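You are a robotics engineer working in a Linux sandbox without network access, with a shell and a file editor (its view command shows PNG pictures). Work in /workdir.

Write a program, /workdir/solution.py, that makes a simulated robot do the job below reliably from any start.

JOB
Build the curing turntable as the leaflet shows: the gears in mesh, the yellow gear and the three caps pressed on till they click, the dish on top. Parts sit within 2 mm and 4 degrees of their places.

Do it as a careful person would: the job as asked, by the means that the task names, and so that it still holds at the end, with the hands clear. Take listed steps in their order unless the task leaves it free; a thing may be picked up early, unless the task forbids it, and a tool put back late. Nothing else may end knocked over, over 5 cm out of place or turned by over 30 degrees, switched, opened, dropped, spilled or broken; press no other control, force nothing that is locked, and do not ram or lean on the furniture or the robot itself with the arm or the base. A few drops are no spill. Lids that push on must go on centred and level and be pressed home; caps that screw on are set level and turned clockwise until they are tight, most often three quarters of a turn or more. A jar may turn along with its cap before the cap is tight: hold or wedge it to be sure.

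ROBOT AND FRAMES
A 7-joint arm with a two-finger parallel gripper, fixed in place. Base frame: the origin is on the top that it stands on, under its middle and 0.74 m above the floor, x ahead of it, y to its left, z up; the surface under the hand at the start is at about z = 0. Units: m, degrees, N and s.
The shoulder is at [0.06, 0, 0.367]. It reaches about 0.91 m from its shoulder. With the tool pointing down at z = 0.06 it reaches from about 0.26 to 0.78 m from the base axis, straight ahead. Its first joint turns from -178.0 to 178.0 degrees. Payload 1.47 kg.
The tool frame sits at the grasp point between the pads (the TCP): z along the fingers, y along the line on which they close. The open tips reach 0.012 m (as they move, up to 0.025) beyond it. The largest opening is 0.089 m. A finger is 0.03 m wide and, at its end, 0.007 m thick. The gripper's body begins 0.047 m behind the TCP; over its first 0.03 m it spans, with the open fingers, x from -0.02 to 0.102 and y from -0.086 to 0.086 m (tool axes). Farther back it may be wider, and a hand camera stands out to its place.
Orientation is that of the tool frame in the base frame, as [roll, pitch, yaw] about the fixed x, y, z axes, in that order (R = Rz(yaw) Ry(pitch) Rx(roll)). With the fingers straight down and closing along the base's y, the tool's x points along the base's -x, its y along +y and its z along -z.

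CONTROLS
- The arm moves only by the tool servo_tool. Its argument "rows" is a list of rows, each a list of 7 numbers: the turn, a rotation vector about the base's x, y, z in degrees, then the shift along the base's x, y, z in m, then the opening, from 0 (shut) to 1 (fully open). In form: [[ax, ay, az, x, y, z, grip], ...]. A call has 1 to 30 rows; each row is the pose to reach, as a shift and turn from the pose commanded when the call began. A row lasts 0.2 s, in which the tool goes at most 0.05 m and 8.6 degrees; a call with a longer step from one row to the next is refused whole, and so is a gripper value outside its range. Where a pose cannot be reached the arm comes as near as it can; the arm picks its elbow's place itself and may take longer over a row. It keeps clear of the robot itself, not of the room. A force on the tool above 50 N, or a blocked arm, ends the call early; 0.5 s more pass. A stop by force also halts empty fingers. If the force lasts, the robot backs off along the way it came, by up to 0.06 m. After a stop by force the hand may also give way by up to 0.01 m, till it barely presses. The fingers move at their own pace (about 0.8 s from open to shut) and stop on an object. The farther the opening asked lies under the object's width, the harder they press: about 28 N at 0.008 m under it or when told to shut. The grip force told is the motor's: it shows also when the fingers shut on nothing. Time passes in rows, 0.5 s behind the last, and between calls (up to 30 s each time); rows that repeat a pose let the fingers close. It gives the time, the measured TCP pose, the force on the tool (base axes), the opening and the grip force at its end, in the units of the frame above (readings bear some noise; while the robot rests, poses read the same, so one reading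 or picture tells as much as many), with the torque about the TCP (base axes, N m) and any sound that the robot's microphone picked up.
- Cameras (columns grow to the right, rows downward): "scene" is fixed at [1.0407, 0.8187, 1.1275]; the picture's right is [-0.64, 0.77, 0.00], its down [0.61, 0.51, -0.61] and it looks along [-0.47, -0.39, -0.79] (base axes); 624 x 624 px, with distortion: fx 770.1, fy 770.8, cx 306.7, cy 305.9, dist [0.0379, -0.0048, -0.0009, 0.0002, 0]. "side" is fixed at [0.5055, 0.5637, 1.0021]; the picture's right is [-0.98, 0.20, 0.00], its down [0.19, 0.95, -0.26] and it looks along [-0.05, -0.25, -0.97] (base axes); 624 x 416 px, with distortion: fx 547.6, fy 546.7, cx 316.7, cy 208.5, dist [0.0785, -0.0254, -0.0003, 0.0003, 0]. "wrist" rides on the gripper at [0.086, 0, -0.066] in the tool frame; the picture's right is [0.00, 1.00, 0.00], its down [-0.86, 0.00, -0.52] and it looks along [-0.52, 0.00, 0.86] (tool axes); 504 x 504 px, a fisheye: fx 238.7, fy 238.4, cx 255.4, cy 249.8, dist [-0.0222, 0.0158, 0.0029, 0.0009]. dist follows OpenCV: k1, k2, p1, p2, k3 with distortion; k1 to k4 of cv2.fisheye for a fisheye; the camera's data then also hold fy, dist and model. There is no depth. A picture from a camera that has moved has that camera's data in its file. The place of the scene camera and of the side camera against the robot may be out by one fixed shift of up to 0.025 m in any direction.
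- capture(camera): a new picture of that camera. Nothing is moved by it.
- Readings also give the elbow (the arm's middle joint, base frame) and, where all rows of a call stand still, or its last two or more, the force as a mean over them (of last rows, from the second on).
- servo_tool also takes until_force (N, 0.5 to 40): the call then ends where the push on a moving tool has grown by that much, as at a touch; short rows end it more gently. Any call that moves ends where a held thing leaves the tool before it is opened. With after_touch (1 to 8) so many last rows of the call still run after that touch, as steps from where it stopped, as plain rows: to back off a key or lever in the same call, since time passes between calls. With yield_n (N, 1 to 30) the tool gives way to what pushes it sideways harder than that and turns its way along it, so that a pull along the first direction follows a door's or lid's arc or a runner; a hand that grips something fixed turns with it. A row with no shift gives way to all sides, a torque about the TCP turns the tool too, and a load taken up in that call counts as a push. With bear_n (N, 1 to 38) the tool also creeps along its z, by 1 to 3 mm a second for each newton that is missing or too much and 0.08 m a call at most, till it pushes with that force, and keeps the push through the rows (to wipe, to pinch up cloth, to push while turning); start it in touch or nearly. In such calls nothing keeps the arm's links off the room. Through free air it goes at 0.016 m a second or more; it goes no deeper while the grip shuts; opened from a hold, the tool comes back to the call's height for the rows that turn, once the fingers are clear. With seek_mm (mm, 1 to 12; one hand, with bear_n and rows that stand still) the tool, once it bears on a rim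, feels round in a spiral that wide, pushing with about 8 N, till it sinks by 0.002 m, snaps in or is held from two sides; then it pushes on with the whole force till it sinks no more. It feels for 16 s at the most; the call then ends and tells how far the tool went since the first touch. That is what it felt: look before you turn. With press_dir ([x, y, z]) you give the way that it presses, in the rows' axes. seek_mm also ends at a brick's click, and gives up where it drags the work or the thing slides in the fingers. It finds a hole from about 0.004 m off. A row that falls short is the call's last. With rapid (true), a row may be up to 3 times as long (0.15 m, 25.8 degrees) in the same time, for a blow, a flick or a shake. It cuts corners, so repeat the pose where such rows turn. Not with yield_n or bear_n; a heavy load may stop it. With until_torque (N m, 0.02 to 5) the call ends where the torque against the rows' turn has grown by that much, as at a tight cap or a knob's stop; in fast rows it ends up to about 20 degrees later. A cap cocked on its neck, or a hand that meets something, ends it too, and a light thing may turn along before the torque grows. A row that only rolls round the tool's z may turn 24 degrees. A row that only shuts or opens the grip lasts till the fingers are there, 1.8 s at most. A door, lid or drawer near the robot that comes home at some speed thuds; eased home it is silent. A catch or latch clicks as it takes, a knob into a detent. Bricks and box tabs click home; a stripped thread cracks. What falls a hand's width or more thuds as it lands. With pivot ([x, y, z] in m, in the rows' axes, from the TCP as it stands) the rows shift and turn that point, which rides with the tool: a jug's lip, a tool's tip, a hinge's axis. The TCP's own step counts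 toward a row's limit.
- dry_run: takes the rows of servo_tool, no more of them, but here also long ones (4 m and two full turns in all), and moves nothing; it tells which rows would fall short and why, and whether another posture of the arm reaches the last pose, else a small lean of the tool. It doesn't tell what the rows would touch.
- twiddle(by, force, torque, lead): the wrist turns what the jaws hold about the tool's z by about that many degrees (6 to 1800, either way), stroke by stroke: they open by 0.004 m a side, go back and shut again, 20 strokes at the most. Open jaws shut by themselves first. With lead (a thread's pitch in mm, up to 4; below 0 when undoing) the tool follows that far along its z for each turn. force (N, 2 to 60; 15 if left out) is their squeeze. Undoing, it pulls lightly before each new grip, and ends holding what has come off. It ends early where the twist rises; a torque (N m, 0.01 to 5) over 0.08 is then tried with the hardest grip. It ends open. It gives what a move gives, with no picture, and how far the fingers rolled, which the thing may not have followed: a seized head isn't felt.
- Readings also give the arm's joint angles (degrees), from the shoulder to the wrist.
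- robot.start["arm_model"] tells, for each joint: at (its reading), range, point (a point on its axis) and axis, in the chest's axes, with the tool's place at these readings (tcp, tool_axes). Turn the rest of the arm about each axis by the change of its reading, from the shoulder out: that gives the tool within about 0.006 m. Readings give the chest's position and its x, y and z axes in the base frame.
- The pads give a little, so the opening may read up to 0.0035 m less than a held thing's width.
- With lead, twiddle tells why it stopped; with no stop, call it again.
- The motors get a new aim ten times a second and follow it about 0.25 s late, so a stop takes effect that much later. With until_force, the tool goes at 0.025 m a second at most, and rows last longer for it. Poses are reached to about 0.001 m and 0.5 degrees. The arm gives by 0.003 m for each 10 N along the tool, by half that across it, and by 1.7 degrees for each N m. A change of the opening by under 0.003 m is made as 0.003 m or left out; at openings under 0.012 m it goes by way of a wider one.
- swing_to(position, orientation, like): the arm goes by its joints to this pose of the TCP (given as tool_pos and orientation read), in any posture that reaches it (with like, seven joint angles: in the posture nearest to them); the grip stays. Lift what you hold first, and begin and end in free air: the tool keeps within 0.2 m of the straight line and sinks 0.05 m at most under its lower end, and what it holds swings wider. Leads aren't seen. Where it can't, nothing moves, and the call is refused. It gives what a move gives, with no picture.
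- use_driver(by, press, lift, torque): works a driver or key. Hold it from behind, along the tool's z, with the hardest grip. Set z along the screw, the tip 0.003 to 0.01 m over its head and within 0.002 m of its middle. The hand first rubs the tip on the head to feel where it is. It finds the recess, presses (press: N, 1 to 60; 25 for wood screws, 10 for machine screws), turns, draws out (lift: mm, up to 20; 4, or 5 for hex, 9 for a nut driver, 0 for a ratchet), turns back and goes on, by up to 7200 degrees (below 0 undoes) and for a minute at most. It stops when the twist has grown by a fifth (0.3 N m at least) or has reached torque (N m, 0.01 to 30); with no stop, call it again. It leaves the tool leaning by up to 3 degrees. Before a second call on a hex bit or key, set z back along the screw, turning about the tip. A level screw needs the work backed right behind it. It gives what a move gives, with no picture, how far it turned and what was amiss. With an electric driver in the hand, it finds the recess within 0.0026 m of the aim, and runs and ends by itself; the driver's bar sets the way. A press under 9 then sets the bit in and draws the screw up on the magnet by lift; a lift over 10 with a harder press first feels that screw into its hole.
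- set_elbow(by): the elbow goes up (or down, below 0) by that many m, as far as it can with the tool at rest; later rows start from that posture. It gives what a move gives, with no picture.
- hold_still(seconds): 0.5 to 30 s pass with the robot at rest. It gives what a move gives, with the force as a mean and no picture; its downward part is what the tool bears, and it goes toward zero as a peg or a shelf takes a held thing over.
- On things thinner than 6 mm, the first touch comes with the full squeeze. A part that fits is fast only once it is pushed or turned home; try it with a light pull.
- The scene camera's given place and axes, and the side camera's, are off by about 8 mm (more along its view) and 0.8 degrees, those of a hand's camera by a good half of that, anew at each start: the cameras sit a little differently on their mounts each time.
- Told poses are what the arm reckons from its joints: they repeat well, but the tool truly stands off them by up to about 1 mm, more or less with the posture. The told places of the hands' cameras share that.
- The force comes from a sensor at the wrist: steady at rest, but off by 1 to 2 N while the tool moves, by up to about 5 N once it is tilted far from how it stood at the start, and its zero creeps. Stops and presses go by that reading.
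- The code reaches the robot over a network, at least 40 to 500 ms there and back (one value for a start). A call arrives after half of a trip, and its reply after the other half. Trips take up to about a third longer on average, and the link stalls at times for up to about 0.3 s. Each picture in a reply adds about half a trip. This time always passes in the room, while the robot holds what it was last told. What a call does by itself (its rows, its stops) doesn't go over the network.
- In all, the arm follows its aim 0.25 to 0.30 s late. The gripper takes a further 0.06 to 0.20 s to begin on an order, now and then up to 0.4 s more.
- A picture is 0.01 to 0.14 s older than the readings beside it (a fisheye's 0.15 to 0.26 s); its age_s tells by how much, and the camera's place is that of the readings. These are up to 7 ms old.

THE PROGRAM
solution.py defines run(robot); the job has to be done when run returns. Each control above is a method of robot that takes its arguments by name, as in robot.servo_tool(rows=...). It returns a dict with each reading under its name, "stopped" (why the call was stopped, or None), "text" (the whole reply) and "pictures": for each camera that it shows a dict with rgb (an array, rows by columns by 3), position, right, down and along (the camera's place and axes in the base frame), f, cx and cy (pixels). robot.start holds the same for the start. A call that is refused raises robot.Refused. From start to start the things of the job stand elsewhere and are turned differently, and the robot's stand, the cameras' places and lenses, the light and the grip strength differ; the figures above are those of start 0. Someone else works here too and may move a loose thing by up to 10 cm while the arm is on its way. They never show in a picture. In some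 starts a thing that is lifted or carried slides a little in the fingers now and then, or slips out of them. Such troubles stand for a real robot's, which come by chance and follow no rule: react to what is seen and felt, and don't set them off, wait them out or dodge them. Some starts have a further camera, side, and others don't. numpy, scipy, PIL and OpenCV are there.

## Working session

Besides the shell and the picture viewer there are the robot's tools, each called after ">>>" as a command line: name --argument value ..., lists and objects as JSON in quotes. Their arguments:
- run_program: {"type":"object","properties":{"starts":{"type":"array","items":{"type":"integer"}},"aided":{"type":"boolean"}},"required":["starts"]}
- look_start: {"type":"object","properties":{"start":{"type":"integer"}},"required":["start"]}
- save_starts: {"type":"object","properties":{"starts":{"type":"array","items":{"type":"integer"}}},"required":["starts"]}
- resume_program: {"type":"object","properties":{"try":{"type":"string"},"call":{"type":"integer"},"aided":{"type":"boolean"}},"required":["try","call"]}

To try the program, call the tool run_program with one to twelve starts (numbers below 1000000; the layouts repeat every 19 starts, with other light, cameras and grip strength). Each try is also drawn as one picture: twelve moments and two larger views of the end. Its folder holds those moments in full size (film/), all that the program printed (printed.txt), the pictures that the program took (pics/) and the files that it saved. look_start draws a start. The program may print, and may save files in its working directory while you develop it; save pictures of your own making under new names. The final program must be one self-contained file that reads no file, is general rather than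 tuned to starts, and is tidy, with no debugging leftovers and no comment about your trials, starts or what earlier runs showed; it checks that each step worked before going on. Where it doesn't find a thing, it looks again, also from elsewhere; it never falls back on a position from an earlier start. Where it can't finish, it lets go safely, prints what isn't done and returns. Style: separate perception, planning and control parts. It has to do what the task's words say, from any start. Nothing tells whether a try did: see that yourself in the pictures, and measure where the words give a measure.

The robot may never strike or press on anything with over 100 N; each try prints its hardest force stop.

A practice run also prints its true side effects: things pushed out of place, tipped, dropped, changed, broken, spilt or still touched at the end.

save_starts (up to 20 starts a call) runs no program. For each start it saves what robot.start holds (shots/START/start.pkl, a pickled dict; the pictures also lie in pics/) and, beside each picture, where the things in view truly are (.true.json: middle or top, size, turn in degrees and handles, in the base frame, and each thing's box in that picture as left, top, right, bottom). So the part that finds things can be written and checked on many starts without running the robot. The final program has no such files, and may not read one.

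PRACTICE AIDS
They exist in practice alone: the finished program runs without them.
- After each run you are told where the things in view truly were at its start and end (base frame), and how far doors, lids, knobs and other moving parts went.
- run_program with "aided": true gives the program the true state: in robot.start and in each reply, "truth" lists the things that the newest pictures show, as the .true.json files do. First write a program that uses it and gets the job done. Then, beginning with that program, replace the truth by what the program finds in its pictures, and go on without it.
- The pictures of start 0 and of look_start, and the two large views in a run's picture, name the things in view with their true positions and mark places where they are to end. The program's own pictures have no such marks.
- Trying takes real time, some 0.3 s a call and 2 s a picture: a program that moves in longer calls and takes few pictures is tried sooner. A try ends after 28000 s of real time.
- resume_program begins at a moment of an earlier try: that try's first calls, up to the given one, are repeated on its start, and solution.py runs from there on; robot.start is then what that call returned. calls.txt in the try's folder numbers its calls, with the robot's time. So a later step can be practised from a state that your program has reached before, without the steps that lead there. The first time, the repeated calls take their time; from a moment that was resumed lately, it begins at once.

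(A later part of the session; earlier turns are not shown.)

```bash
cd /workdir; ls; wc -l src/*; cat mk.sh; cat src/00_head.py src/10_shapes.py
```

```text
__pycache__
a1.py
a2.py
a3.py
a4.py
a5.py
a6.py
all_src
cam.py
exp1.py
exp2.py
exp3.py
exp4.py
exp5.py
explib.py
g1.py
g2.py
g3.py
geo.py
lib.py
m1.png
m2.png
m4.pkl
mk.sh
mont.py
pics
pp.py
q.pkl
q2.pkl
room.py
rp.py
runs
shots
solution.py
src
src_v1
start0
t1.py
t2.py
t3.py
t4.py
t5.py
t6.py
t7.py
tr.py
v1.py
v2.py
v3.py
  121 src/00_head.py
  315 src/10_shapes.py
  205 src/20_perception.py
   66 src/22_search.py
  247 src/24_bench.py
  142 src/30_planning.py
  219 src/32_handling.py
  158 src/40_control.py
  293 src/50_job.py
   73 src/dev.py
 1839 total
#!/bin/bash
cd /workdir; cat src/[0-9]*.py src/dev.py "$@" > solution.py; python -m py_compile solution.py && python -m pyflakes solution.py 2>/dev/null | head
"""Builds the curing turntable: drive gear, idlers, caps, ring gear, dish.

Lengths are in millimetres, angles in degrees and forces in newtons; only the
class Arm speaks metres to the robot.  Poses are 4 x 4 matrices.
"""
from contextlib import suppress
from dataclasses import dataclass, replace
from functools import cache
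from itertools import product

import cv2
import numpy as np
from scipy import ndimage
from scipy.spatial.transform import Rotation

UP = np.array([0.0, 0.0, 1.0])


class Failure(Exception):
    """A step did not work."""


# =============================================================================
# Geometry
# =============================================================================

def frame(place=(0, 0, 0), turn=(0, 0, 0)):
    """The pose with this origin and this rotation vector."""
    pose = np.eye(4)
    pose[:3, :3] = Rotation.from_rotvec(np.array(turn, float), degrees=True).as_matrix()
    pose[:3, 3] = place
    return pose


def spin(angle):
    return frame(turn=(0, 0, angle))


def inv(pose):
    return np.linalg.inv(pose)


def apply(pose, points):
    return np.asarray(points) @ pose[:3, :3].T + pose[:3, 3]


def lifted(pose, height):
    return frame(height * UP) @ pose


def turn_between(a, b):
    """The rotation vector, in base axes, that takes pose a to pose b."""
    return Rotation.from_matrix(b[:3, :3] @ a[:3, :3].T).as_rotvec(degrees=True)


def unit(vectors):
    return vectors / (np.linalg.norm(vectors, axis=-1, keepdims=True) + 1e-12)


def wrap(angle, period=360.0):
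    return (angle + period / 2) % period - period / 2


def along(angle):
    """Level unit vectors that point at these angles."""
    a = np.radians(angle)
    return np.stack([np.cos(a), np.sin(a), np.zeros_like(a)], -1)


def bearing(vector):
    return np.degrees(np.arctan2(vector[..., 1], vector[..., 0]))


def yaw_of(pose):
    return float(bearing(pose[:3, 0]))


def tilt_of(pose):
    return float(np.degrees(np.arccos(np.clip(pose[2, 2], -1, 1))))


def level_gap(a, b):
    return float(np.linalg.norm(np.asarray(a)[:2] - np.asarray(b)[:2]))


def pointing(axis):
    """The least rotation that takes the z axis to this direction."""
    normal = np.cross(UP, axis)
    angle = np.degrees(np.arctan2(np.linalg.norm(normal), axis[2]))
    return frame(turn=angle * (unit(normal) if np.linalg.norm(normal) > 1e-9 else along(0.0)))


def line(start, goal, step=30.0, turn_step=7.5):
    """Poses at even steps from start to goal, without the start."""
    shift, turn = goal[:3, 3] - start[:3, 3], turn_between(start, goal)
    count = int(np.ceil(max(np.linalg.norm(shift) / step, np.linalg.norm(turn) / turn_step, 1)))
    return [frame(start[:3, 3] + share * shift, share * turn) @ frame(-start[:3, 3]) @ start
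            for share in np.arange(1, count + 1) / count]


FLIP = frame(turn=(180, 0, 0))


def tool_pose(place, heading, lean=0.0):
    """Fingers down, the camera's side towards heading, the tips leaning that way."""
    return frame(place, heading * UP) @ frame(turn=(0, -lean, 0)) @ FLIP


# The hand, in the tool frame.
FULL_OPENING = 88.7
SHOULDER = np.array([60.0, 0.0, 367.0])
NOMINAL_MOUNT = frame((86.5, 0, -66.0), (0, -31.16, 0)) @ spin(90)


def tip_reach(opening):
    """How far the finger tips reach beyond the TCP; the linkage swings them."""
    return float(np.sqrt(55.0 ** 2 - (opening / 2 - 9.0) ** 2) - 30.0)


def azimuth(place):
    return float(bearing(np.asarray(place)[:2] - SHOULDER[:2]))


# =============================================================================
# Shapes of the kit and of the hand
# =============================================================================
# A shape has its origin in the middle of its underside.  It tells which points
# are solid and lists its edges as rows of: point, tangent, outward direction,
# kind, weight.

OUTLINE, CREASE, BRIGHT, DARK = range(4)
BOARD_TOP = 8.0


def edge_rows(points, tangents, outward, kind, weight=1.0):
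    rows = np.empty((len(points), 11))
    rows[:, 0:3], rows[:, 3:6], rows[:, 6:9] = points, tangents, outward
    rows[:, 9], rows[:, 10] = kind, weight
    return rows


def circle(radius, height, kind, centre=(0, 0), spacing=1.5, weight=1.0):
    angles = np.linspace(0, 360, int(2 * np.pi * radius / spacing), endpoint=False)
    out = along(angles)
    return edge_rows(radius * out + [*centre[:2], height], along(angles + 90), out, kind, weight)


def segment(a, b, kind, count, weight=1.0):
    a, b = np.array(a, float), np.array(b, float)
    shares = (np.arange(count)[:, None] + 0.5) / count
    return edge_rows(a + shares * (b - a), unit(b - a), 0, kind, weight)


def flanks(radius, low, high, eye, kind, centre=(0, 0), weight=1.0):
    """The two lines along which the eye sees a cylinder's side end."""
    offset = eye[:2] - centre[:2]
    half = np.degrees(np.arccos(min(1.0, radius / (np.linalg.norm(offset) + 1e-9))))
    feet = [radius * along(bearing(offset) + side * half) + [*centre[:2], 0] for side in (1, -1)]
    count = max(3, int((high - low) / 2))
    return np.vstack([segment(foot + low * UP, foot + high * UP, kind, count, weight) for foot in feet])


def repeated(rows, count):
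    """The edges copied round the z axis."""
    copies = []
    for angle in np.arange(count) * 360 / count:
        copy = rows.copy()
        copy[:, :9] = apply(spin(angle), rows[:, :9].reshape(-1, 3)).reshape(-1, 9)
        copies.append(copy)
    return np.vstack(copies)


def cylindrical(points):
    return np.hypot(points[..., 0], points[..., 1]), points[..., 2]


@dataclass
class Patch:
    """How a shape looks from above: a band of its colour, and a band round it that lacks it.

    Flaws narrower than `hole` cells, such as a bore, are overlooked.
    """
    height: float
    inside: tuple
    around: tuple
    cell: float
    sides: tuple = None
    yaws: tuple = (0.0,)
    hole: int = 1

    def kernels(self, yaw):
        """The bands lie at these distances from the middle, or from a rectangle with these sides."""
        size = np.hypot(*(np.array(self.sides or (0, 0)) / 2 + self.around[1])) if self.sides else self.around[1]
        steps = self.cell * np.arange(-int(size / self.cell), int(size / self.cell) + 1)
        points = apply(spin(-yaw), np.stack([*np.meshgrid(steps, steps), np.zeros((len(steps),) * 2)], -1))[..., :2]
        distance = (np.abs(points) - np.array(self.sides) / 2).max(-1) if self.sides else np.linalg.norm(points, axis=-1)
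        return [((distance >= low) & (distance <= high)).astype(np.float32) for low, high in (self.inside, self.around)]


class Gear:
    radius, height, teeth = 17.3, 18.0, 12
    patch, clear = Patch(9.0, (0, 14), (22, 28), 2.5), 0.76
    root, face, hub, roof = 11.9, 10.0, 8.0, 1.5
    stations, half_widths = (11.7, 14.3, 17.3), (1.5, 1.6, 0.6)

    def __init__(self, name, colour, bore):
        self.name, self.colour, self.bore = name, colour, bore

    def solid(self, points):
        r, z = cylindrical(points)
        across = np.abs(r * np.radians(wrap(bearing(points), 360 / self.teeth)))
        taper = np.minimum(1, np.minimum(z, self.face - z) / self.roof)
        tooth = (r < self.radius) & (across < taper * np.interp(r, self.stations, self.half_widths))
        return (z > 0) & (((z < self.face) & (tooth | (r < self.root))) | ((z < self.height) & (r < self.hub)))

    def edges(self, eye):
        tooth = []
        for side in (1, -1):
            corners = np.column_stack([self.stations, side * np.array(self.half_widths), np.zeros(3)])
            for z in (self.roof, self.face - self.roof):
                tooth += [segment(a + z * UP, b + z * UP, OUTLINE, 2) for a, b in zip(corners, corners[1:])]
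            tooth += [segment(c + self.roof * UP, c + (self.face - self.roof) * UP, OUTLINE, 3) for c in corners[1:]]
        return np.vstack([repeated(np.vstack(tooth), self.teeth),
                          circle(self.root, 0, OUTLINE), circle(self.root, self.face, OUTLINE),
                          circle(self.hub, self.height, BRIGHT, spacing=1.0),
                          circle(self.bore, self.height, DARK, spacing=0.7)])


class Cap:
    name, colour, radius, height, teeth = "cap", "white", 6.9, 11.0, 0
    bore, bevel = 2.9, 0.4
    patch, clear = Patch(8.0, (0, 5.1), (11, 16), 2.5, hole=3), 0.68

    def solid(self, points):
        r, z = cylindrical(points)
        return (r < self.radius) & (z > 0) & (z < self.height)

    def edges(self, eye):
        return np.vstack([circle(self.radius, self.height - self.bevel, CREASE, spacing=1.0),
                          circle(self.radius, self.bevel, CREASE, spacing=1.0),
                          flanks(self.radius, 1, self.height - 1, eye, OUTLINE)])


class Ring:
    name, colour, radius, height, teeth = "ring", "blue", 54.0, 33.0, 36
    patch, clear = Patch(25.0, (46, 54), (64, 72), 4.0), 0.45
    inner, face, pinch = 49.0, 10.0, 14.0
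    stations, half_widths = (43.0, 48.0), (0.7, 2.4)

    def solid(self, points):
        r, z = cylindrical(points)
        across = np.abs(r * np.radians(wrap(bearing(points), 360 / self.teeth)))
        tooth = (r > self.stations[0]) & (across < np.interp(r, self.stations, self.half_widths))
        band = (z < self.face) & (tooth | (r > self.stations[1]))
        return (z > 0) & (r < self.radius) & (band | ((z < self.height) & (r > self.inner)))

    def edges(self, eye):
        tooth = []
        for side in (1, -1):
            tip, foot = np.column_stack([self.stations, side * np.array(self.half_widths), np.zeros(2)])
            tooth += [segment(tip + z * UP, foot + z * UP, OUTLINE, 2) for z in (0, self.face)]
            tooth.append(segment(tip, tip + self.face * UP, OUTLINE, 2))
        return np.vstack([repeated(np.vstack(tooth), self.teeth),
                          circle(self.radius, self.height, OUTLINE, spacing=3),
                          circle(self.inner, self.height, DARK, spacing=3),
                          circle(self.radius, 0, OUTLINE, spacing=3),
                          flanks(self.radius, 2, self.height - 2, eye, OUTLINE)])


class Dish:
    name, colour, radius, height, teeth = "dish", "white", 57.2, 23.0, 0
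    patch, clear = Patch(17.0, (0, 56), (63, 72), 4.0), 0.65
    inner, underside, floor, spigot, pinch = 54.0, 6.0, 8.8, 48.0, 11.5

    def solid(self, points):
        r, z = cylindrical(points)
        wall = (r > self.inner) & (z < self.height)
        return ((r < self.radius) & (z > self.underside) & (wall | (z < self.floor))
                | (r < self.spigot) & (z > 0) & (z < self.floor))

    def edges(self, eye):
        return np.vstack([circle(self.radius, self.height, CREASE, spacing=3),
                          circle(self.inner, self.height, DARK, spacing=3),
                          circle(self.radius, self.underside, OUTLINE, spacing=3, weight=0.5),
                          flanks(self.radius, self.underside + 2, self.height - 2, eye, OUTLINE)])


class Base:
    """The motor box.  Axle 0 is the drive shaft, axles 1 to 3 carry the idlers."""
    name, colour, radius, height = "base", "dark", 83.5, 77.0
    patch = Patch(48.0, (-25, -4), (14, 24), 4.0, (118, 118), tuple(np.arange(0.0, 90, 6)))
    half, deck, seat, bevel = 59.0, 52.0, 53.0, 3.5
    axles = np.vstack([np.zeros(3), 30.0 * along(np.array([90.0, 210.0, 330.0]))])
    axle_radii, axle_tops, collars = (2.3, 2.9, 2.9, 2.9), (68.3, 77.0, 77.0, 77.0), (5.0, 6.0, 6.0, 6.0)

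    def solid(self, points):
        z = points[..., 2]
        inside = (np.abs(points[..., :2]).max(-1) < self.half - 0.3 * self.bevel) & (z < self.deck - 0.3 * self.bevel)
        for axle, radius, top in zip(self.axles, self.axle_radii, self.axle_tops):
            inside |= (cylindrical(points - axle)[0] < radius) & (z < top)
        return inside & (z > 0)

    def edges(self, eye):
        rows = []
        core = self.half - self.bevel
        for angle in range(0, 360, 90):
            out, side = along(float(angle)), along(angle + 90.0)
            for middle, run, span, hint in (
                    (core * out + (self.deck - self.bevel) * UP, side, core - 3, out + UP),
                    (core * out + self.bevel * UP, side, core - 3, out - UP),
                    (core * (out + side) + self.deck / 2 * UP, UP, self.deck / 2 - 4, out + side)):
                normal = unit(np.cross(run, eye - middle))
                normal *= np.sign(normal @ hint)
                if normal @ unit(hint) > 0.72:
                    middle = middle + self.bevel * normal
                    rows.append(segment(middle - span * run, middle + span * run, CREASE, int(span / 2), 0.5))
        for axle, radius, top, collar in zip(self.axles, self.axle_radii, self.axle_tops, self.collars):
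            rows.append(circle(collar, self.seat, BRIGHT, axle, spacing=1.2))
            rows.append(flanks(radius, self.seat + 3, top - 2, eye, CREASE, axle, weight=0.4))
        return np.vstack(rows)


class Board:
    """The sheet that the kit is laid out on."""
    name, colour, radius, height = "board", "grey", 311.0, BOARD_TOP
    half = np.array([280.0, 135.0])
    corners = np.column_stack([half * [(1, 1), (-1, 1), (-1, -1), (1, -1)], np.full(4, BOARD_TOP)])
    patch = Patch(BOARD_TOP, (-25, -3), (3, 21), 6.0, (560, 270), tuple(np.arange(0.0, 180, 3)))

    def solid(self, points):
        return np.all(np.abs(points[..., :2]) < self.half, axis=-1) & (points[..., 2] > 0) & (points[..., 2] < self.height)

    def edges(self, eye):
        return np.vstack([segment(a, b, CREASE, 40) for a, b in zip(self.corners, np.roll(self.corners, 1, 0))])


BOARD, BASE, RING, DISH, CAP = Board(), Base(), Ring(), Dish(), Cap()
DRIVE, IDLER = Gear("drive gear", "yellow", 2.65), Gear("idler", "orange", 3.2)


class Part:
    """A shape at a pose.  A part that has a carrier moves along with it.

    Fitting shifts and turns it in its pivot frame: at its middle, unless another is given.
    """

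    def __init__(self, shape, pose, carrier=None, pivot=None):
        self.shape, self.carrier = shape, carrier
        self.pose = pose
        self.pivot = frame(shape.height / 2 * UP) if pivot is None else inv(pose) @ pivot

    @property
    def pose(self):
        return self.local if self.carrier is None else self.carrier.pose @ self.local

    @pose.setter
    def pose(self, pose):
        self.local = pose if self.carrier is None else inv(self.carrier.pose) @ pose

    @property
    def middle(self):
        return apply(self.pose, self.shape.height / 2 * UP)

    @property
    def points(self):
        return apply(self.pose, skin(self.shape))


@cache
def skin(shape):
    """Points all over a shape's surface."""
    cell = float(np.clip(shape.radius / 16, 0.7, 3.0))
    steps = cell * np.arange(-int(shape.radius / cell) - 1, int(shape.radius / cell) + 2)
    heights = np.linspace(0.01, shape.height - 0.01, int(shape.height / cell) + 1)
    grid = np.stack(np.meshgrid(steps, steps, heights), -1)
    solid = shape.solid(grid)
    return grid[solid & ~ndimage.binary_erosion(solid)]


@dataclass(frozen=True)
class Slot:
    """A place in the turntable: the shape that goes there, its axle and its height on the base.

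    A part that stops less than `leeway` above that height has found its way in.
    """
    shape: object
    axle: int
    height: float
    leeway: float
    clicks: bool = False

    def pose(self, base):
        return base.pose @ frame(BASE.axles[self.axle] + self.height * UP)


STEPS = (Slot(DRIVE, 0, 53.0, 5.0, clicks=True),
         *(Slot(IDLER, axle, 53.0, 4.0) for axle in (1, 2, 3)),
         *(Slot(CAP, axle, 71.0, 3.2, clicks=True) for axle in (1, 2, 3)),
         Slot(RING, 0, 52.0, 4.5),
         Slot(DISH, 0, 79.0, 3.2))


@dataclass
class Hold:
    """A part between the fingers: its pose in the tool frame, and the fingers' opening on it and off it.

    From a ready hold the part can be built in; an inverted part was taken upside down.
    """
    shape: object
    pose: np.ndarray
    width: float
    opening: float
    ready: bool = True
    inverted: bool = False

    def pivot(self, tool):
        """The frame between the finger tips."""
        return tool @ frame((tip_reach(self.width) - 3) * UP)


def hand_boxes(opening):
    """Boxes (low corner, high corner) that enclose the hand, in the tool frame."""
    tip, face = tip_reach(opening), opening / 2
    boxes = [((-22, -face - 44, -80), (104, face + 44, -47)), ((-45, -60, -260), (104, 60, -80))]
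    for half_x, inside, outside, low, high in ((15.2, 0, 7.2, -20, 0), (15.5, 0, 12, -38, -20),
                                               (17, 0, 25, -50, -38), (19, -6, 43, -72, -50)):
        for side in (1, -1):
            y = sorted([side * (face + inside), side * (face + outside)])
            boxes.append(((-half_x, y[0], tip + low), (half_x, y[1], tip + high)))
    return np.array(boxes, float)


def hand_points(opening, spacing):
    """Points all through the lower part of the hand, in the tool frame."""
    return np.vstack([list(product(*(np.linspace(low, high, int((high - low) / spacing) + 2) for low, high in box.T)))
                      for box in np.maximum(hand_boxes(opening), -150)])
```

```bash
cd /workdir; cat src/20_perception.py src/22_search.py
```

```text
# =============================================================================
# Perception: cameras and model fitting
# =============================================================================

def told_camera(picture):
    pose = frame(np.array(picture["position"]) * 1000)
    axes = np.column_stack([picture["right"], picture["down"], picture["along"]])
    pose[:3, :3] = Rotation.from_matrix(axes).as_matrix()
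    return pose


class Mount:
    """Where the wrist camera truly sits in the tool frame."""

    def __init__(self):
        self.pose = NOMINAL_MOUNT.copy()


class View:
    """A picture of the wrist camera, with the tool's pose and the fingers' opening at the time."""

    def __init__(self, picture, mount, opening):
        self.rgb = np.asarray(picture["rgb"], np.float32)
        self.lens = picture
        self.mount, self.opening = mount, opening
        self.tool = told_camera(picture) @ inv(NOMINAL_MOUNT)

    @property
    def camera(self):
        return self.tool @ self.mount.pose

    @property
    def eye(self):
        return self.camera[:3, 3]

    def project(self, points):
        """Where the points show in the fisheye picture."""
        x, y, z = np.moveaxis(apply(inv(self.camera), points), -1, 0)
        r = np.hypot(x, y) + 1e-9
        angle = np.arctan2(r, z)
        gain = angle * np.polyval([*self.lens["dist"][3::-1], 1], angle ** 2) / r
        return np.stack([self.lens["cx"] + self.lens["f"] * gain * x, self.lens["cy"] + self.lens["fy"] * gain * y], -1)

    def sample(self, pixels, image=None, method=cv2.INTER_LINEAR):
        """Colours at a two-dimensional array of pixel places."""
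        return cv2.remap(self.rgb if image is None else image, pixels.astype(np.float32), None, method,
                         borderMode=cv2.BORDER_REPLICATE)

    def sees(self, points, margin=6):
        """Which points lie in the picture and are not behind the hand."""
        pixels = self.project(points)
        size = np.array(self.rgb.shape[1::-1])
        seen = np.all((pixels > margin) & (pixels < size - margin), axis=-1)
        seen &= np.linalg.norm(pixels - size / 2, axis=-1) < 0.54 * size[0] - margin
        fingers = hand_boxes(self.opening)[2:] + [[-0.5, -0.5, 0], [0.5, 0.5, 0.5]]
        for box in [*fingers, ((-30, -62, -90), (34, 62, -46))]:
            seen[seen] = ~behind(self.tool, box, points[seen], self.eye)
        return seen

    def depths(self, parts):
        """For each pixel, how far the nearest of these parts is; they are taken a little too large."""
        depths = np.full(self.rgb.shape[:2], 1e4, np.float32)
        for part in parts:
            points = part.points
            columns, rows = np.clip(self.project(points).round().astype(int), 0, np.array(depths.shape[::-1]) - 1).T
            np.minimum.at(depths, (rows, columns), np.linalg.norm(points - self.eye, axis=1))
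        return cv2.erode(depths, cv2.getStructuringElement(cv2.MORPH_ELLIPSE, (5, 5)))


def behind(pose, box, points, eye):
    """Which points a box (low corner, high corner, in the pose's axes) hides from the eye."""
    to_local = inv(pose)
    eye = apply(to_local, eye)
    slopes = 1 / (apply(to_local, points) - eye + 1e-9)
    a, b = (box[0] - eye) * slopes, (box[1] - eye) * slopes
    enter, leave = np.minimum(a, b).max(-1), np.maximum(a, b).min(-1)
    return (enter < leave) & (enter < 1) & (leave > 0)


def blocked(part, points, eye, beyond=False, step=0.6):
    """Which sight lines from the eye to the points (or on beyond them) meet the part."""
    to_local = inv(part.pose)
    points, eye = apply(to_local, points), apply(to_local, eye)
    shape = part.shape
    rays = unit(points - eye)
    size = np.hypot(shape.radius, shape.height / 2)
    offset = shape.height / 2 * UP - eye
    nearest = rays @ offset
    chord = np.sqrt(np.maximum(size ** 2 - offset @ offset + nearest ** 2, 0))
    end = nearest + chord
    if not beyond:
        end = np.minimum(end, np.linalg.norm(points - eye, axis=1) - 0.4)
    near = (chord > 0) & (end > nearest - chord)
    hit = np.zeros(len(points), bool)
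    if near.any():
        depths = end[near, None] - np.arange(0, (end - nearest + chord)[near].max(), step)
        hit[near] = shape.solid((eye + depths[..., None] * rays[near, None]).astype(np.float32)).any(1)
    return hit


def visible_edges(part, view, others):
    """The part's edges that this view shows, in the part's own frame."""
    eye = view.eye
    rows = part.shape.edges(apply(inv(part.pose), eye))
    rows = rows[view.sees(apply(part.pose, rows[:, :3]))]
    points = apply(part.pose, rows[:, :3])
    across = np.cross(rows[:, 3:6] @ part.pose[:3, :3].T, unit(points - eye))
    keep = np.linalg.norm(across, axis=1) > 0.3
    across = unit(across)
    tested = np.isin(rows[:, 9], (OUTLINE, BRIGHT))
    sides = [[blocked(part, (points + gap * side * across)[tested], eye, beyond=True) for side in (1, -1)]
             for gap in (0.35, 0.9)]
    free = np.zeros(len(rows), bool)
    free[tested] = (sides[0][0] != sides[0][1]) & (sides[1][0] == sides[0][0]) & (sides[1][1] == sides[0][1])
    rows[free, 9] = OUTLINE
    outline = rows[:, 9] == OUTLINE
    keep &= free | ~outline
    nudged = points + 0.5 * unit(eye - points)
    keep[~outline] &= ~(blocked(part, (nudged + 0.15 * across)[~outline], eye)
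                        & blocked(part, (nudged - 0.15 * across)[~outline], eye))
    for other in others:
        if other is not part:
            for side in (1, -1):
                keep[keep] = ~blocked(other, (points + 0.6 * side * across)[keep], eye, step=1.2)
    return rows[keep]


def find_edges(view, part, rows, window):
    """Search across each edge.  Gives the pixels found, their normals and their contrast."""
    points = apply(part.pose, rows[:, :3])
    pixels = view.project(points)
    tangents = unit(view.project(apply(part.pose, rows[:, :3] + 0.1 * rows[:, 3:6])) - pixels)
    normals = tangents[:, ::-1] * [1, -1]
    outward = view.project(apply(part.pose, rows[:, :3] + 0.1 * rows[:, 6:9])) - pixels
    normals *= np.where((outward * normals).sum(1) < 0, -1, 1)[:, None]
    offsets = np.arange(-window - 1.5, window + 1.51, 0.25)
    lines = pixels[:, None] + offsets[:, None] * normals[:, None]
    profile = sum(view.sample(lines + shift * tangents[:, None], method=cv2.INTER_CUBIC)
                  for shift in (-0.6, 0, 0.6)) / 3
    slope = 4 * ndimage.gaussian_filter1d(profile, 2.0, axis=1, order=1)
    kind = rows[:, 9:10]
    contrast = np.where(kind == BRIGHT, -slope.mean(-1),
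                        np.where(kind == DARK, slope.mean(-1), np.sqrt((slope ** 2).mean(-1))))
    peak = (contrast[:, 1:-1] >= contrast[:, :-2]) & (contrast[:, 1:-1] > contrast[:, 2:])
    peak &= np.abs(offsets[1:-1]) <= window + 0.01
    merit = np.where(peak, np.sqrt(np.maximum(contrast[:, 1:-1], 0)), 0) * np.exp(-0.5 * (offsets[1:-1] / window) ** 2)
    index, best = np.arange(len(rows)), merit.argmax(1)
    before, top, after = (contrast[index, best + k] for k in range(3))
    fine = np.clip(0.5 * (before - after) / np.minimum(before - 2 * top + after, -1e-6), -1, 1)
    found = pixels + (offsets[best + 1] + 0.25 * fine)[:, None] * normals
    shade = np.clip(130 / (profile[index, best + 1].mean(-1) + 10), 1, 3)
    return found, normals, np.where(merit[index, best] > 0, shade * top, 0)


def fit(views, free, others=(), windows=(4, 2.5, 1.5, 1.5), mount_slack=None):
    """Move parts until their edges lie on those in the views.

    free maps each part to the shifts and turns (six standard deviations, in its
    pivot frame) that it may make; the others only hide edges.  With
    mount_slack the camera's mount is fitted as well.  Gives the support: the
    share of the free parts' edges that the views bear out.
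    """
    parts = list(free)
    scene = parts + [other for other in others if other not in free]
    slack = np.concatenate([np.array(free[part], float) for part in parts] + [mount_slack or np.zeros(6)])
    prior = 1 / np.maximum(slack, 1e-5) ** 2
    total = np.zeros(len(slack))
    for round_, window in enumerate(windows):
        if round_ % 2 == 0:
            edges = [(view, part, visible_edges(part, view, scene)) for view in views for part in parts]
        matches = [(view, part, rows, *find_edges(view, part, rows, window)) for view, part, rows in edges if len(rows)]
        for _ in range(3):
            normal_matrix, gradient = np.diag(prior), -prior * total
            borne_out, expected = 0.0, 10.0
            for view, part, rows, found, normals, contrast in matches:
                jacobian, miss = edge_equations(view, part, parts, apply(part.pose, rows[:, :3]), found, normals)
                sure = rows[:, 10] * np.clip((contrast - 1.5) / 5, 0, 1)
                weight = sure / (1 + (miss / max(0.4, window / 3)) ** 2) / 0.8 ** 2
                normal_matrix += jacobian.T @ (weight[:, None] * jacobian)
                gradient += jacobian.T @ (weight * miss)
                borne_out += (sure * (np.abs(miss) < 0.8)).sum()
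                expected += rows[:, 10].sum()
            change = np.linalg.solve(normal_matrix, gradient)
            total += change
            for part, share in zip(parts, change.reshape(-1, 6)):
                part.pose = part.pose @ part.pivot @ frame(share[:3], share[3:]) @ inv(part.pivot)
            if mount_slack:
                views[0].mount.pose = views[0].mount.pose @ frame(change[-6:-3], change[-3:])
    return float(borne_out / expected)


def edge_equations(view, part, parts, points, found, normals):
    """How far each edge misses, and how that changes with the poses of the parts and of the mount."""
    pixels = view.project(points)
    slope = np.stack([((view.project(points + 0.01 * axis) - pixels) * normals).sum(1) / 0.01 for axis in np.eye(3)], 1)

    def effect(pivot):
        own = slope @ pivot[:3, :3]
        return np.hstack([own, np.radians(np.cross(apply(inv(pivot), points), own))])

    columns = [effect(mover.pose @ mover.pivot) if mover in (part, part.carrier) else np.zeros((len(points), 6))
               for mover in parts]
    return np.hstack([*columns, -effect(view.camera)]), ((found - pixels) * normals).sum(1)


# =============================================================================
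# Perception: searching the bench
# =============================================================================

def likeness(rgb, colour):
    """How much each pixel looks like the colour."""
    red, green, blue = np.moveaxis(np.log(rgb + 10), -1, 0)
    if colour == "yellow":
        return np.clip((2 * green - blue - red - 0.25) / 0.35, 0, 1)
    if colour == "orange":
        return np.clip((red - green - 0.33) / 0.2, 0, 1)
    if colour == "blue":
        return np.clip((blue - red - 0.3) / 0.25, 0, 1)
    if colour == "grey":
        return np.clip((blue - red) / 0.3, -1, 0.3)
    if colour == "white":
        return np.minimum(red, blue) / 0.7
    return -(np.maximum(red, blue) + np.abs(red - blue)) / 0.9


def search(views, shape, centre, reach, levels, screens=(), limit=6):
    """Places where the views agree that a patch of the shape's colour and outline lies.

    The views are laid flat on a plane through the part, for each level that it
    might stand on; what the screens hide is left out.  Gives (score, Part) pairs, the best first.
    """
    cell = shape.patch.cell
    steps = np.arange(-reach, reach + cell, cell)
    grid = np.stack([*np.meshgrid(centre[0] + steps, centre[1] + steps), np.zeros((len(steps),) * 2)], -1)
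    depths = [view.depths(screens) for view in views]
    scores, poses = [], []
    for level in levels:
        plane = grid + (level + shape.patch.height) * UP
        plans = []
        for view, depth in zip(views, depths):
            pixels = view.project(plane)
            seen = view.sees(plane) & (np.linalg.norm(plane - view.eye, axis=-1) < view.sample(pixels, depth, cv2.INTER_NEAREST))
            plan = view.sample(pixels, likeness(view.rgb, shape.colour))
            plans.append((ndimage.grey_closing(plan, shape.patch.hole), seen.astype(np.float32)))
        for yaw in shape.patch.yaws:
            inside, around = shape.patch.kernels(yaw)
            each = np.sort([patch_score(plan, seen, inside, around) for plan, seen in plans], axis=0)
            count = np.isfinite(each).sum(0)
            middle = [np.take_along_axis(each, index[None], 0)[0] for index in ((count - 1) // 2, count // 2)]
            scores.append(np.where(count >= 2, 0.7 * middle[0] + 0.3 * middle[1], 0))
            poses.append(frame(level * UP, yaw * UP))
    best, which = np.max(scores, axis=0), np.argmax(scores, axis=0)
    found = []
    while len(found) < limit and best.max() > 0.15:
        index = np.unravel_index(best.argmax(), best.shape)
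        found.append((float(best[index]), Part(shape, frame(grid[index]) @ poses[which[index]])))
        best[np.linalg.norm(grid - grid[index], axis=-1) < max(1.4 * shape.radius, 21)] = 0
    return found


def patch_score(plan, seen, inside, around):
    """By how much a patch stands out from all that is round it; infinite where it is out of sight."""
    def mean(values, kernel):
        return cv2.filter2D(values, -1, kernel / kernel.sum(), borderType=cv2.BORDER_CONSTANT)

    share_in, share_around = mean(seen, inside), mean(seen, around)
    level, square = (mean(seen * plan ** power, around) / np.maximum(share_around, 0.1) for power in (1, 2))
    score = mean(seen * plan, inside) / np.maximum(share_in, 0.1) - level - np.sqrt(np.maximum(square - level ** 2, 0))
    return np.where((share_in > 0.75) & (share_around > 0.6), score, np.inf)
```

```bash
cd /workdir; cat src/24_bench.py
```

```text
# =============================================================================
# Perception: what lies where
# =============================================================================

WIDE = (14, 10, 7, 5, 4, 3, 2, 1.5, 1.5)
MEDIUM = (6, 4, 3, 2, 1.5, 1.5)
LEAST_SCORE = 0.35
DECK_TOP = BOARD_TOP + BASE.deck


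def phases(shape):
    """Turns to start from, one of which brings the teeth near to their true places."""
    return np.array([0, 120, -120]) / shape.teeth if shape.teeth else [0.0]


def stances(shape):
    """The ways in which a loose part may lie, the likeliest first: lists of (turn, slack, handicap)."""
    flat, loose = [4, 4, 4, 0, 0, 10], [4, 4, 4, 15, 15, 10]
    if shape is CAP:
        leans = [(0, 360, flat, 0.0), (90, 30, [4, 4, 4, 0, 15, 0], 0.0), (40, 60, loose, 0.1)]
    elif isinstance(shape, Gear):
        leans = [(0, 360, loose, 0.0), (24, 60, loose, 0.0), (180, 360, loose, 0.03),
                 (139, 45, loose, 0.03), (90, 30, loose, 0.03), (50, 45, loose, 0.03)]
    else:
        leans = [(0, 360, loose, 0.0), (14, 60, loose, 0.0), (30, 45, loose, 0.0), (48, 45, loose, 0.03)]
    for tilt, spacing, slack, handicap in leans:
        yield [(spin(way) @ frame(turn=(tilt, 0, 0)), slack, handicap) for way in range(0, 360, spacing)]


def best_fit(views, shape, trials, others=(), pivot=None, windows=MEDIUM):
    """Fit a part from several starts, given as (pose, slack, handicap).  Gives the best: support, part."""
    results = []
    for pose, slack, handicap in trials:
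        part = Part(shape, pose, pivot=pivot)
        results.append((fit(views, {part: slack}, others, windows) - handicap, part))
    return max(results, key=lambda result: result[0])


def phased(shape, pose, slack, handicap=0.0):
    """Starts for best_fit with the teeth in all their phases."""
    return [(pose @ spin(phase), slack, handicap + 0.02 * bool(phase)) for phase in phases(shape)]


def find_in_hand(view, hold, others):
    """The held part as the view shows it, also if it has slid or turned in the fingers: support, part.

    One view hardly tells a small part's distance, so it is taken to slide along the fingers rather than across.
    """
    shape, pivot = hold.shape, hold.pivot(view.tool)
    firm = [2, 1, 3, 2, 3, 3] if shape in (RING, DISH) else [0.1, 0.4, 2, 0.5, 1, 3]
    loose = [2, 1, 3, 2, 6, 4]
    support, part = best_fit([view], shape, phased(shape, view.tool @ hold.pose, firm), others, pivot)
    slides = [(pivot @ frame(drop * UP, (0, tilt, 0)) @ inv(pivot) @ part.pose, loose, 0.0)
              for drop, tilt in product((0, 5), range(-30, 31, 12))]
    slid = best_fit([view], shape, slides, others, pivot, WIDE[2:])[1]
    better, slid = best_fit([view], shape, phased(shape, slid.pose, loose, 0.08), others, pivot)
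    return (better, slid) if better > support else (support, part)


def bore_up(views, cap, others):
    """Whether the cap's open end is its fitted top; None if the views show neither end."""
    votes = []
    for view, (height, side) in product(views, ((CAP.height, 1), (0.0, -1))):
        middle = apply(cap.pose, height * UP)
        if side * cap.pose[:3, 2] @ unit(view.eye - middle) > 0.45:
            rings = [radius * along(np.arange(0.0, 360, 30)) + height * UP for radius in (1.0, (CAP.bore + CAP.radius) / 2)]
            points = apply(cap.pose, np.array(rings))
            if view.sees(points).all() and not any(blocked(other, middle[None], view.eye)[0] for other in others):
                centre, rim = np.median(view.sample(view.project(points)).mean(-1), axis=1)
                votes.append((centre < 0.78 * rim) == (side > 0))
    return bool(np.mean(votes) > 0.5) if votes else None


class Bench:
    """The board, the base, the parts built into it and the parts still loose."""

    def __init__(self):
        self.board = self.base = None
        self.built = {}
        self.loose = []
        self.ruled_out = []

    @property
    def parts(self):
        return [self.base, *self.built.values(), *self.loose]

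    @property
    def top(self):
        return max(part.points[:, 2].max() for part in self.parts)

    def besides(self, part):
        return [other for other in self.parts if other is not part]

    def off_board(self, points):
        """How far outside the board's outline the points lie; negative inside."""
        return (np.abs(apply(inv(self.board.pose), points)[..., :2]) - BOARD.half).max(-1)

    def off_base(self, points):
        return np.abs(apply(inv(self.base.pose), points)[..., :2]).max(-1) - BASE.half

    def ground(self, points):
        return np.where(self.off_board(points) < 0, BOARD_TOP, 0.0)

    def strays(self):
        """The loose parts that lie on the base or lean on it, the highest first."""
        parts = [part for part in self.loose if self.off_base(part.points).min() < 3
                 and part.middle[2] > BOARD_TOP + part.shape.height / 2 + 10]
        return sorted(parts, key=lambda part: -part.middle[2])

    # ---- The board and the base ----

    def find_board(self, views, centre):
        found = search(views, BOARD, centre, 550, [0.0])
        if found and found[0][0] > LEAST_SCORE:
            self.board = found[0][1]
        return self.board is not None

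    def track_board(self, views):
        fit(views, {self.board: [8, 8, 0, 0, 0, 2]}, [self.base], (10, 7, 5, 3, 2, 2))

    def spot_base(self, views):
        """Rough places for the base on the board, the likeliest first."""
        found = search(views, BASE, self.board.middle, 330, [BOARD_TOP])
        return [part for _, part in found if self.off_board(part.middle) < 0]

    def calibrate(self, views, centre):
        """Find the base and the camera's mount together, from close views all round the base."""
        mount, results = views[0].mount, []
        for _, rough in search(views, BASE, centre, 200, [BOARD_TOP], limit=1):
            for quarter in range(4):
                mount.pose = NOMINAL_MOUNT.copy()
                base = Part(BASE, rough.pose @ spin(90 * quarter))
                fit(views, {base: [10, 10, 0, 0, 0, 10]}, (), (22, 18, 14, 14, 10, 10, 7, 7), [5, 5, 5, 0, 0, 0])
                support = fit(views, {base: [3, 3, 0, 0, 0, 3]}, (), WIDE[2:], [4, 4, 4, 0.6, 0.6, 0.6])
                results.append((support, base, mount.pose))
        support, base, pose = max(results, key=lambda result: result[0], default=(0, None, None))
        mount.pose = pose if support > 0.62 else NOMINAL_MOUNT.copy()
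        self.base = base if support > 0.62 else None
        return self.base is not None

    def track_base(self, views, others=(), starts=()):
        """Bring the base and what is built into it up to date, also trying it at these further poses.

        Tells whether it was seen well; if not, all stays as it was.
        """
        known = {part: part.local for part in (self.base, *self.built.values())}
        free = {part: [0.1, 0.1, 0.1, 0.1, 0.1, 4] for slot, part in self.built.items() if slot.shape not in (RING, DISH)}
        hiding = [*self.parts, *others]
        best = (0.5, known)
        for start in (None, *starts):
            if start is not None:
                self.base.pose = start
                fit(views, {self.base: [10, 10, 0, 0, 0, 10]}, hiding, (18, 14, 10, 7))
            support = fit(views, {self.base: [3, 3, 0, 0, 0, 3], **free}, hiding, MEDIUM)
            best = max(best, (support, {part: part.local for part in known}), key=lambda result: result[0])
            for part, local in known.items():
                part.local = local
        for part, local in best[1].items():
            part.local = local
        return best[1] is not known

    def refind_base(self, views, others=()):
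        """Look for the base all over the board, after it has been moved."""
        starts = [rough.pose @ spin(90 * quarter) for rough in self.spot_base(views)[:2] for quarter in range(4)]
        return self.track_base(views, others, starts)

    def confirm(self, views, slot):
        """Check that a built part sits in its slot, and strike it off otherwise.  Tells whether it does."""
        part, seat = self.built[slot], slot.pose(self.base)
        slack = [3, 3, 4, 4, 4, 3] if slot.shape in (RING, DISH) else [0.3, 0.3, 4, 0.5, 0.5, 3]
        start = seat @ spin(yaw_of(part.local))
        support, seen = best_fit(views, slot.shape, phased(slot.shape, start, slack), self.besides(part))
        offset = apply(inv(seat), seen.pose[:3, 3])
        if (support < 0.7 * slot.shape.clear or abs(offset[2]) > slot.leeway or np.hypot(*offset[:2]) > 2.5
                or tilt_of(seen.pose) > 2.5):
            del self.built[slot]
            return False
        part.pose = frame(seat[:3, 3], yaw_of(seen.pose) * UP)
        return True

    # ---- Loose parts ----

    def find_loose(self, views):
        """Find all parts that are not built in yet.  Tells whether none is missing."""
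        self.loose, complete = [], True
        for shape in (RING, DISH, DRIVE, IDLER, CAP):
            wanted = sum(slot.shape is shape and slot not in self.built for slot in STEPS)
            for part in self.candidates(views, shape)[:wanted] if wanted else ():
                if shape in (RING, DISH):
                    fit(views, {part: [5, 5, 0, 0, 0, 0]}, self.parts, (4, 3, 2))
                self.loose.append(part)
                wanted -= 1
            complete &= not wanted
        return complete

    def candidates(self, views, shape):
        """Likely places of loose parts of this shape, the best first: on the bench, the board or the base."""
        big = shape in (RING, DISH)
        aloft = np.arange(20.0, 100, 12) if big else DECK_TOP + np.array([0.0, 10, 19])
        found = [(score, part) for score, part in search(views, shape, self.board.middle, 480, [0.0, BOARD_TOP], self.parts)
                 if self.off_base(part.middle) > 0]
        found += [(score, part) for score, part in search(views, shape, self.base.middle, 2 * BASE.half + shape.radius,
                                                          aloft, self.parts)
                  if self.off_base(part.middle) < (shape.radius if big else 3)]
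        parts = []
        for score, part in sorted(found, key=lambda pair: -pair[0]):
            taken = [other for other in (*parts, *self.built.values(), *self.ruled_out) if other.shape is shape]
            taken += [other for other in self.loose if other.shape.colour == shape.colour]
            if score > LEAST_SCORE and all(level_gap(other.middle, part.middle) > other.shape.radius + 3 for other in taken):
                parts.append(part)
        return parts

    def examine(self, views, part):
        """Find a loose part's exact pose in close views.  Gives the support, as a share of a clear sight's."""
        shape, others = part.shape, self.besides(part)
        levels = np.unique(np.maximum(part.middle[2] - shape.height / 2 + np.array([-8, 0, 8]), 0))
        near = [rough for _, rough in search(views, shape, part.middle, shape.radius + 45, levels, others)
                if level_gap(rough.middle, part.middle) < 20]
        best = (0.0, None)
        for rough, turns in product(near[:1], stances(shape)):
            trials = [trial for turn, slack, handicap in turns for trial in phased(
                shape, frame(rough.middle) @ turn @ frame(-shape.height / 2 * UP), slack, handicap)]
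            windows = WIDE if shape in (RING, DISH) else MEDIUM
            best = max(best, best_fit(views, shape, trials, others, windows=windows), key=lambda result: result[0])
            if best[0] > shape.clear:
                break
        if best[0] > 0.65 * shape.clear:
            part.pose = best[1].pose
            self.settle(views, part)
        return best[0] / shape.clear

    def settle(self, views, part):
        """A part that stands nearly level, and nearly on the bench, the board or the base, does so exactly."""
        foot = part.pose[2, 3]
        level = min((0.0, BOARD_TOP, DECK_TOP), key=lambda height: abs(height - foot))
        if tilt_of(part.pose) < 4 and abs(level - foot) < 3:
            part.pose = frame((*part.middle[:2], level), yaw_of(part.pose) * UP)
            fit(views, {part: [2, 2, 0, 0, 0, 3]}, self.besides(part), (2.5, 1.5))

    def orient(self, views, cap):
        """Turn a fitted cap over if its bore shows at the other end.  Tells whether an end was seen."""
        wrong = bore_up(views, cap, self.besides(cap))
        if wrong:
            cap.pose = cap.pose @ frame(CAP.height * UP) @ FLIP
        return wrong is not None
```

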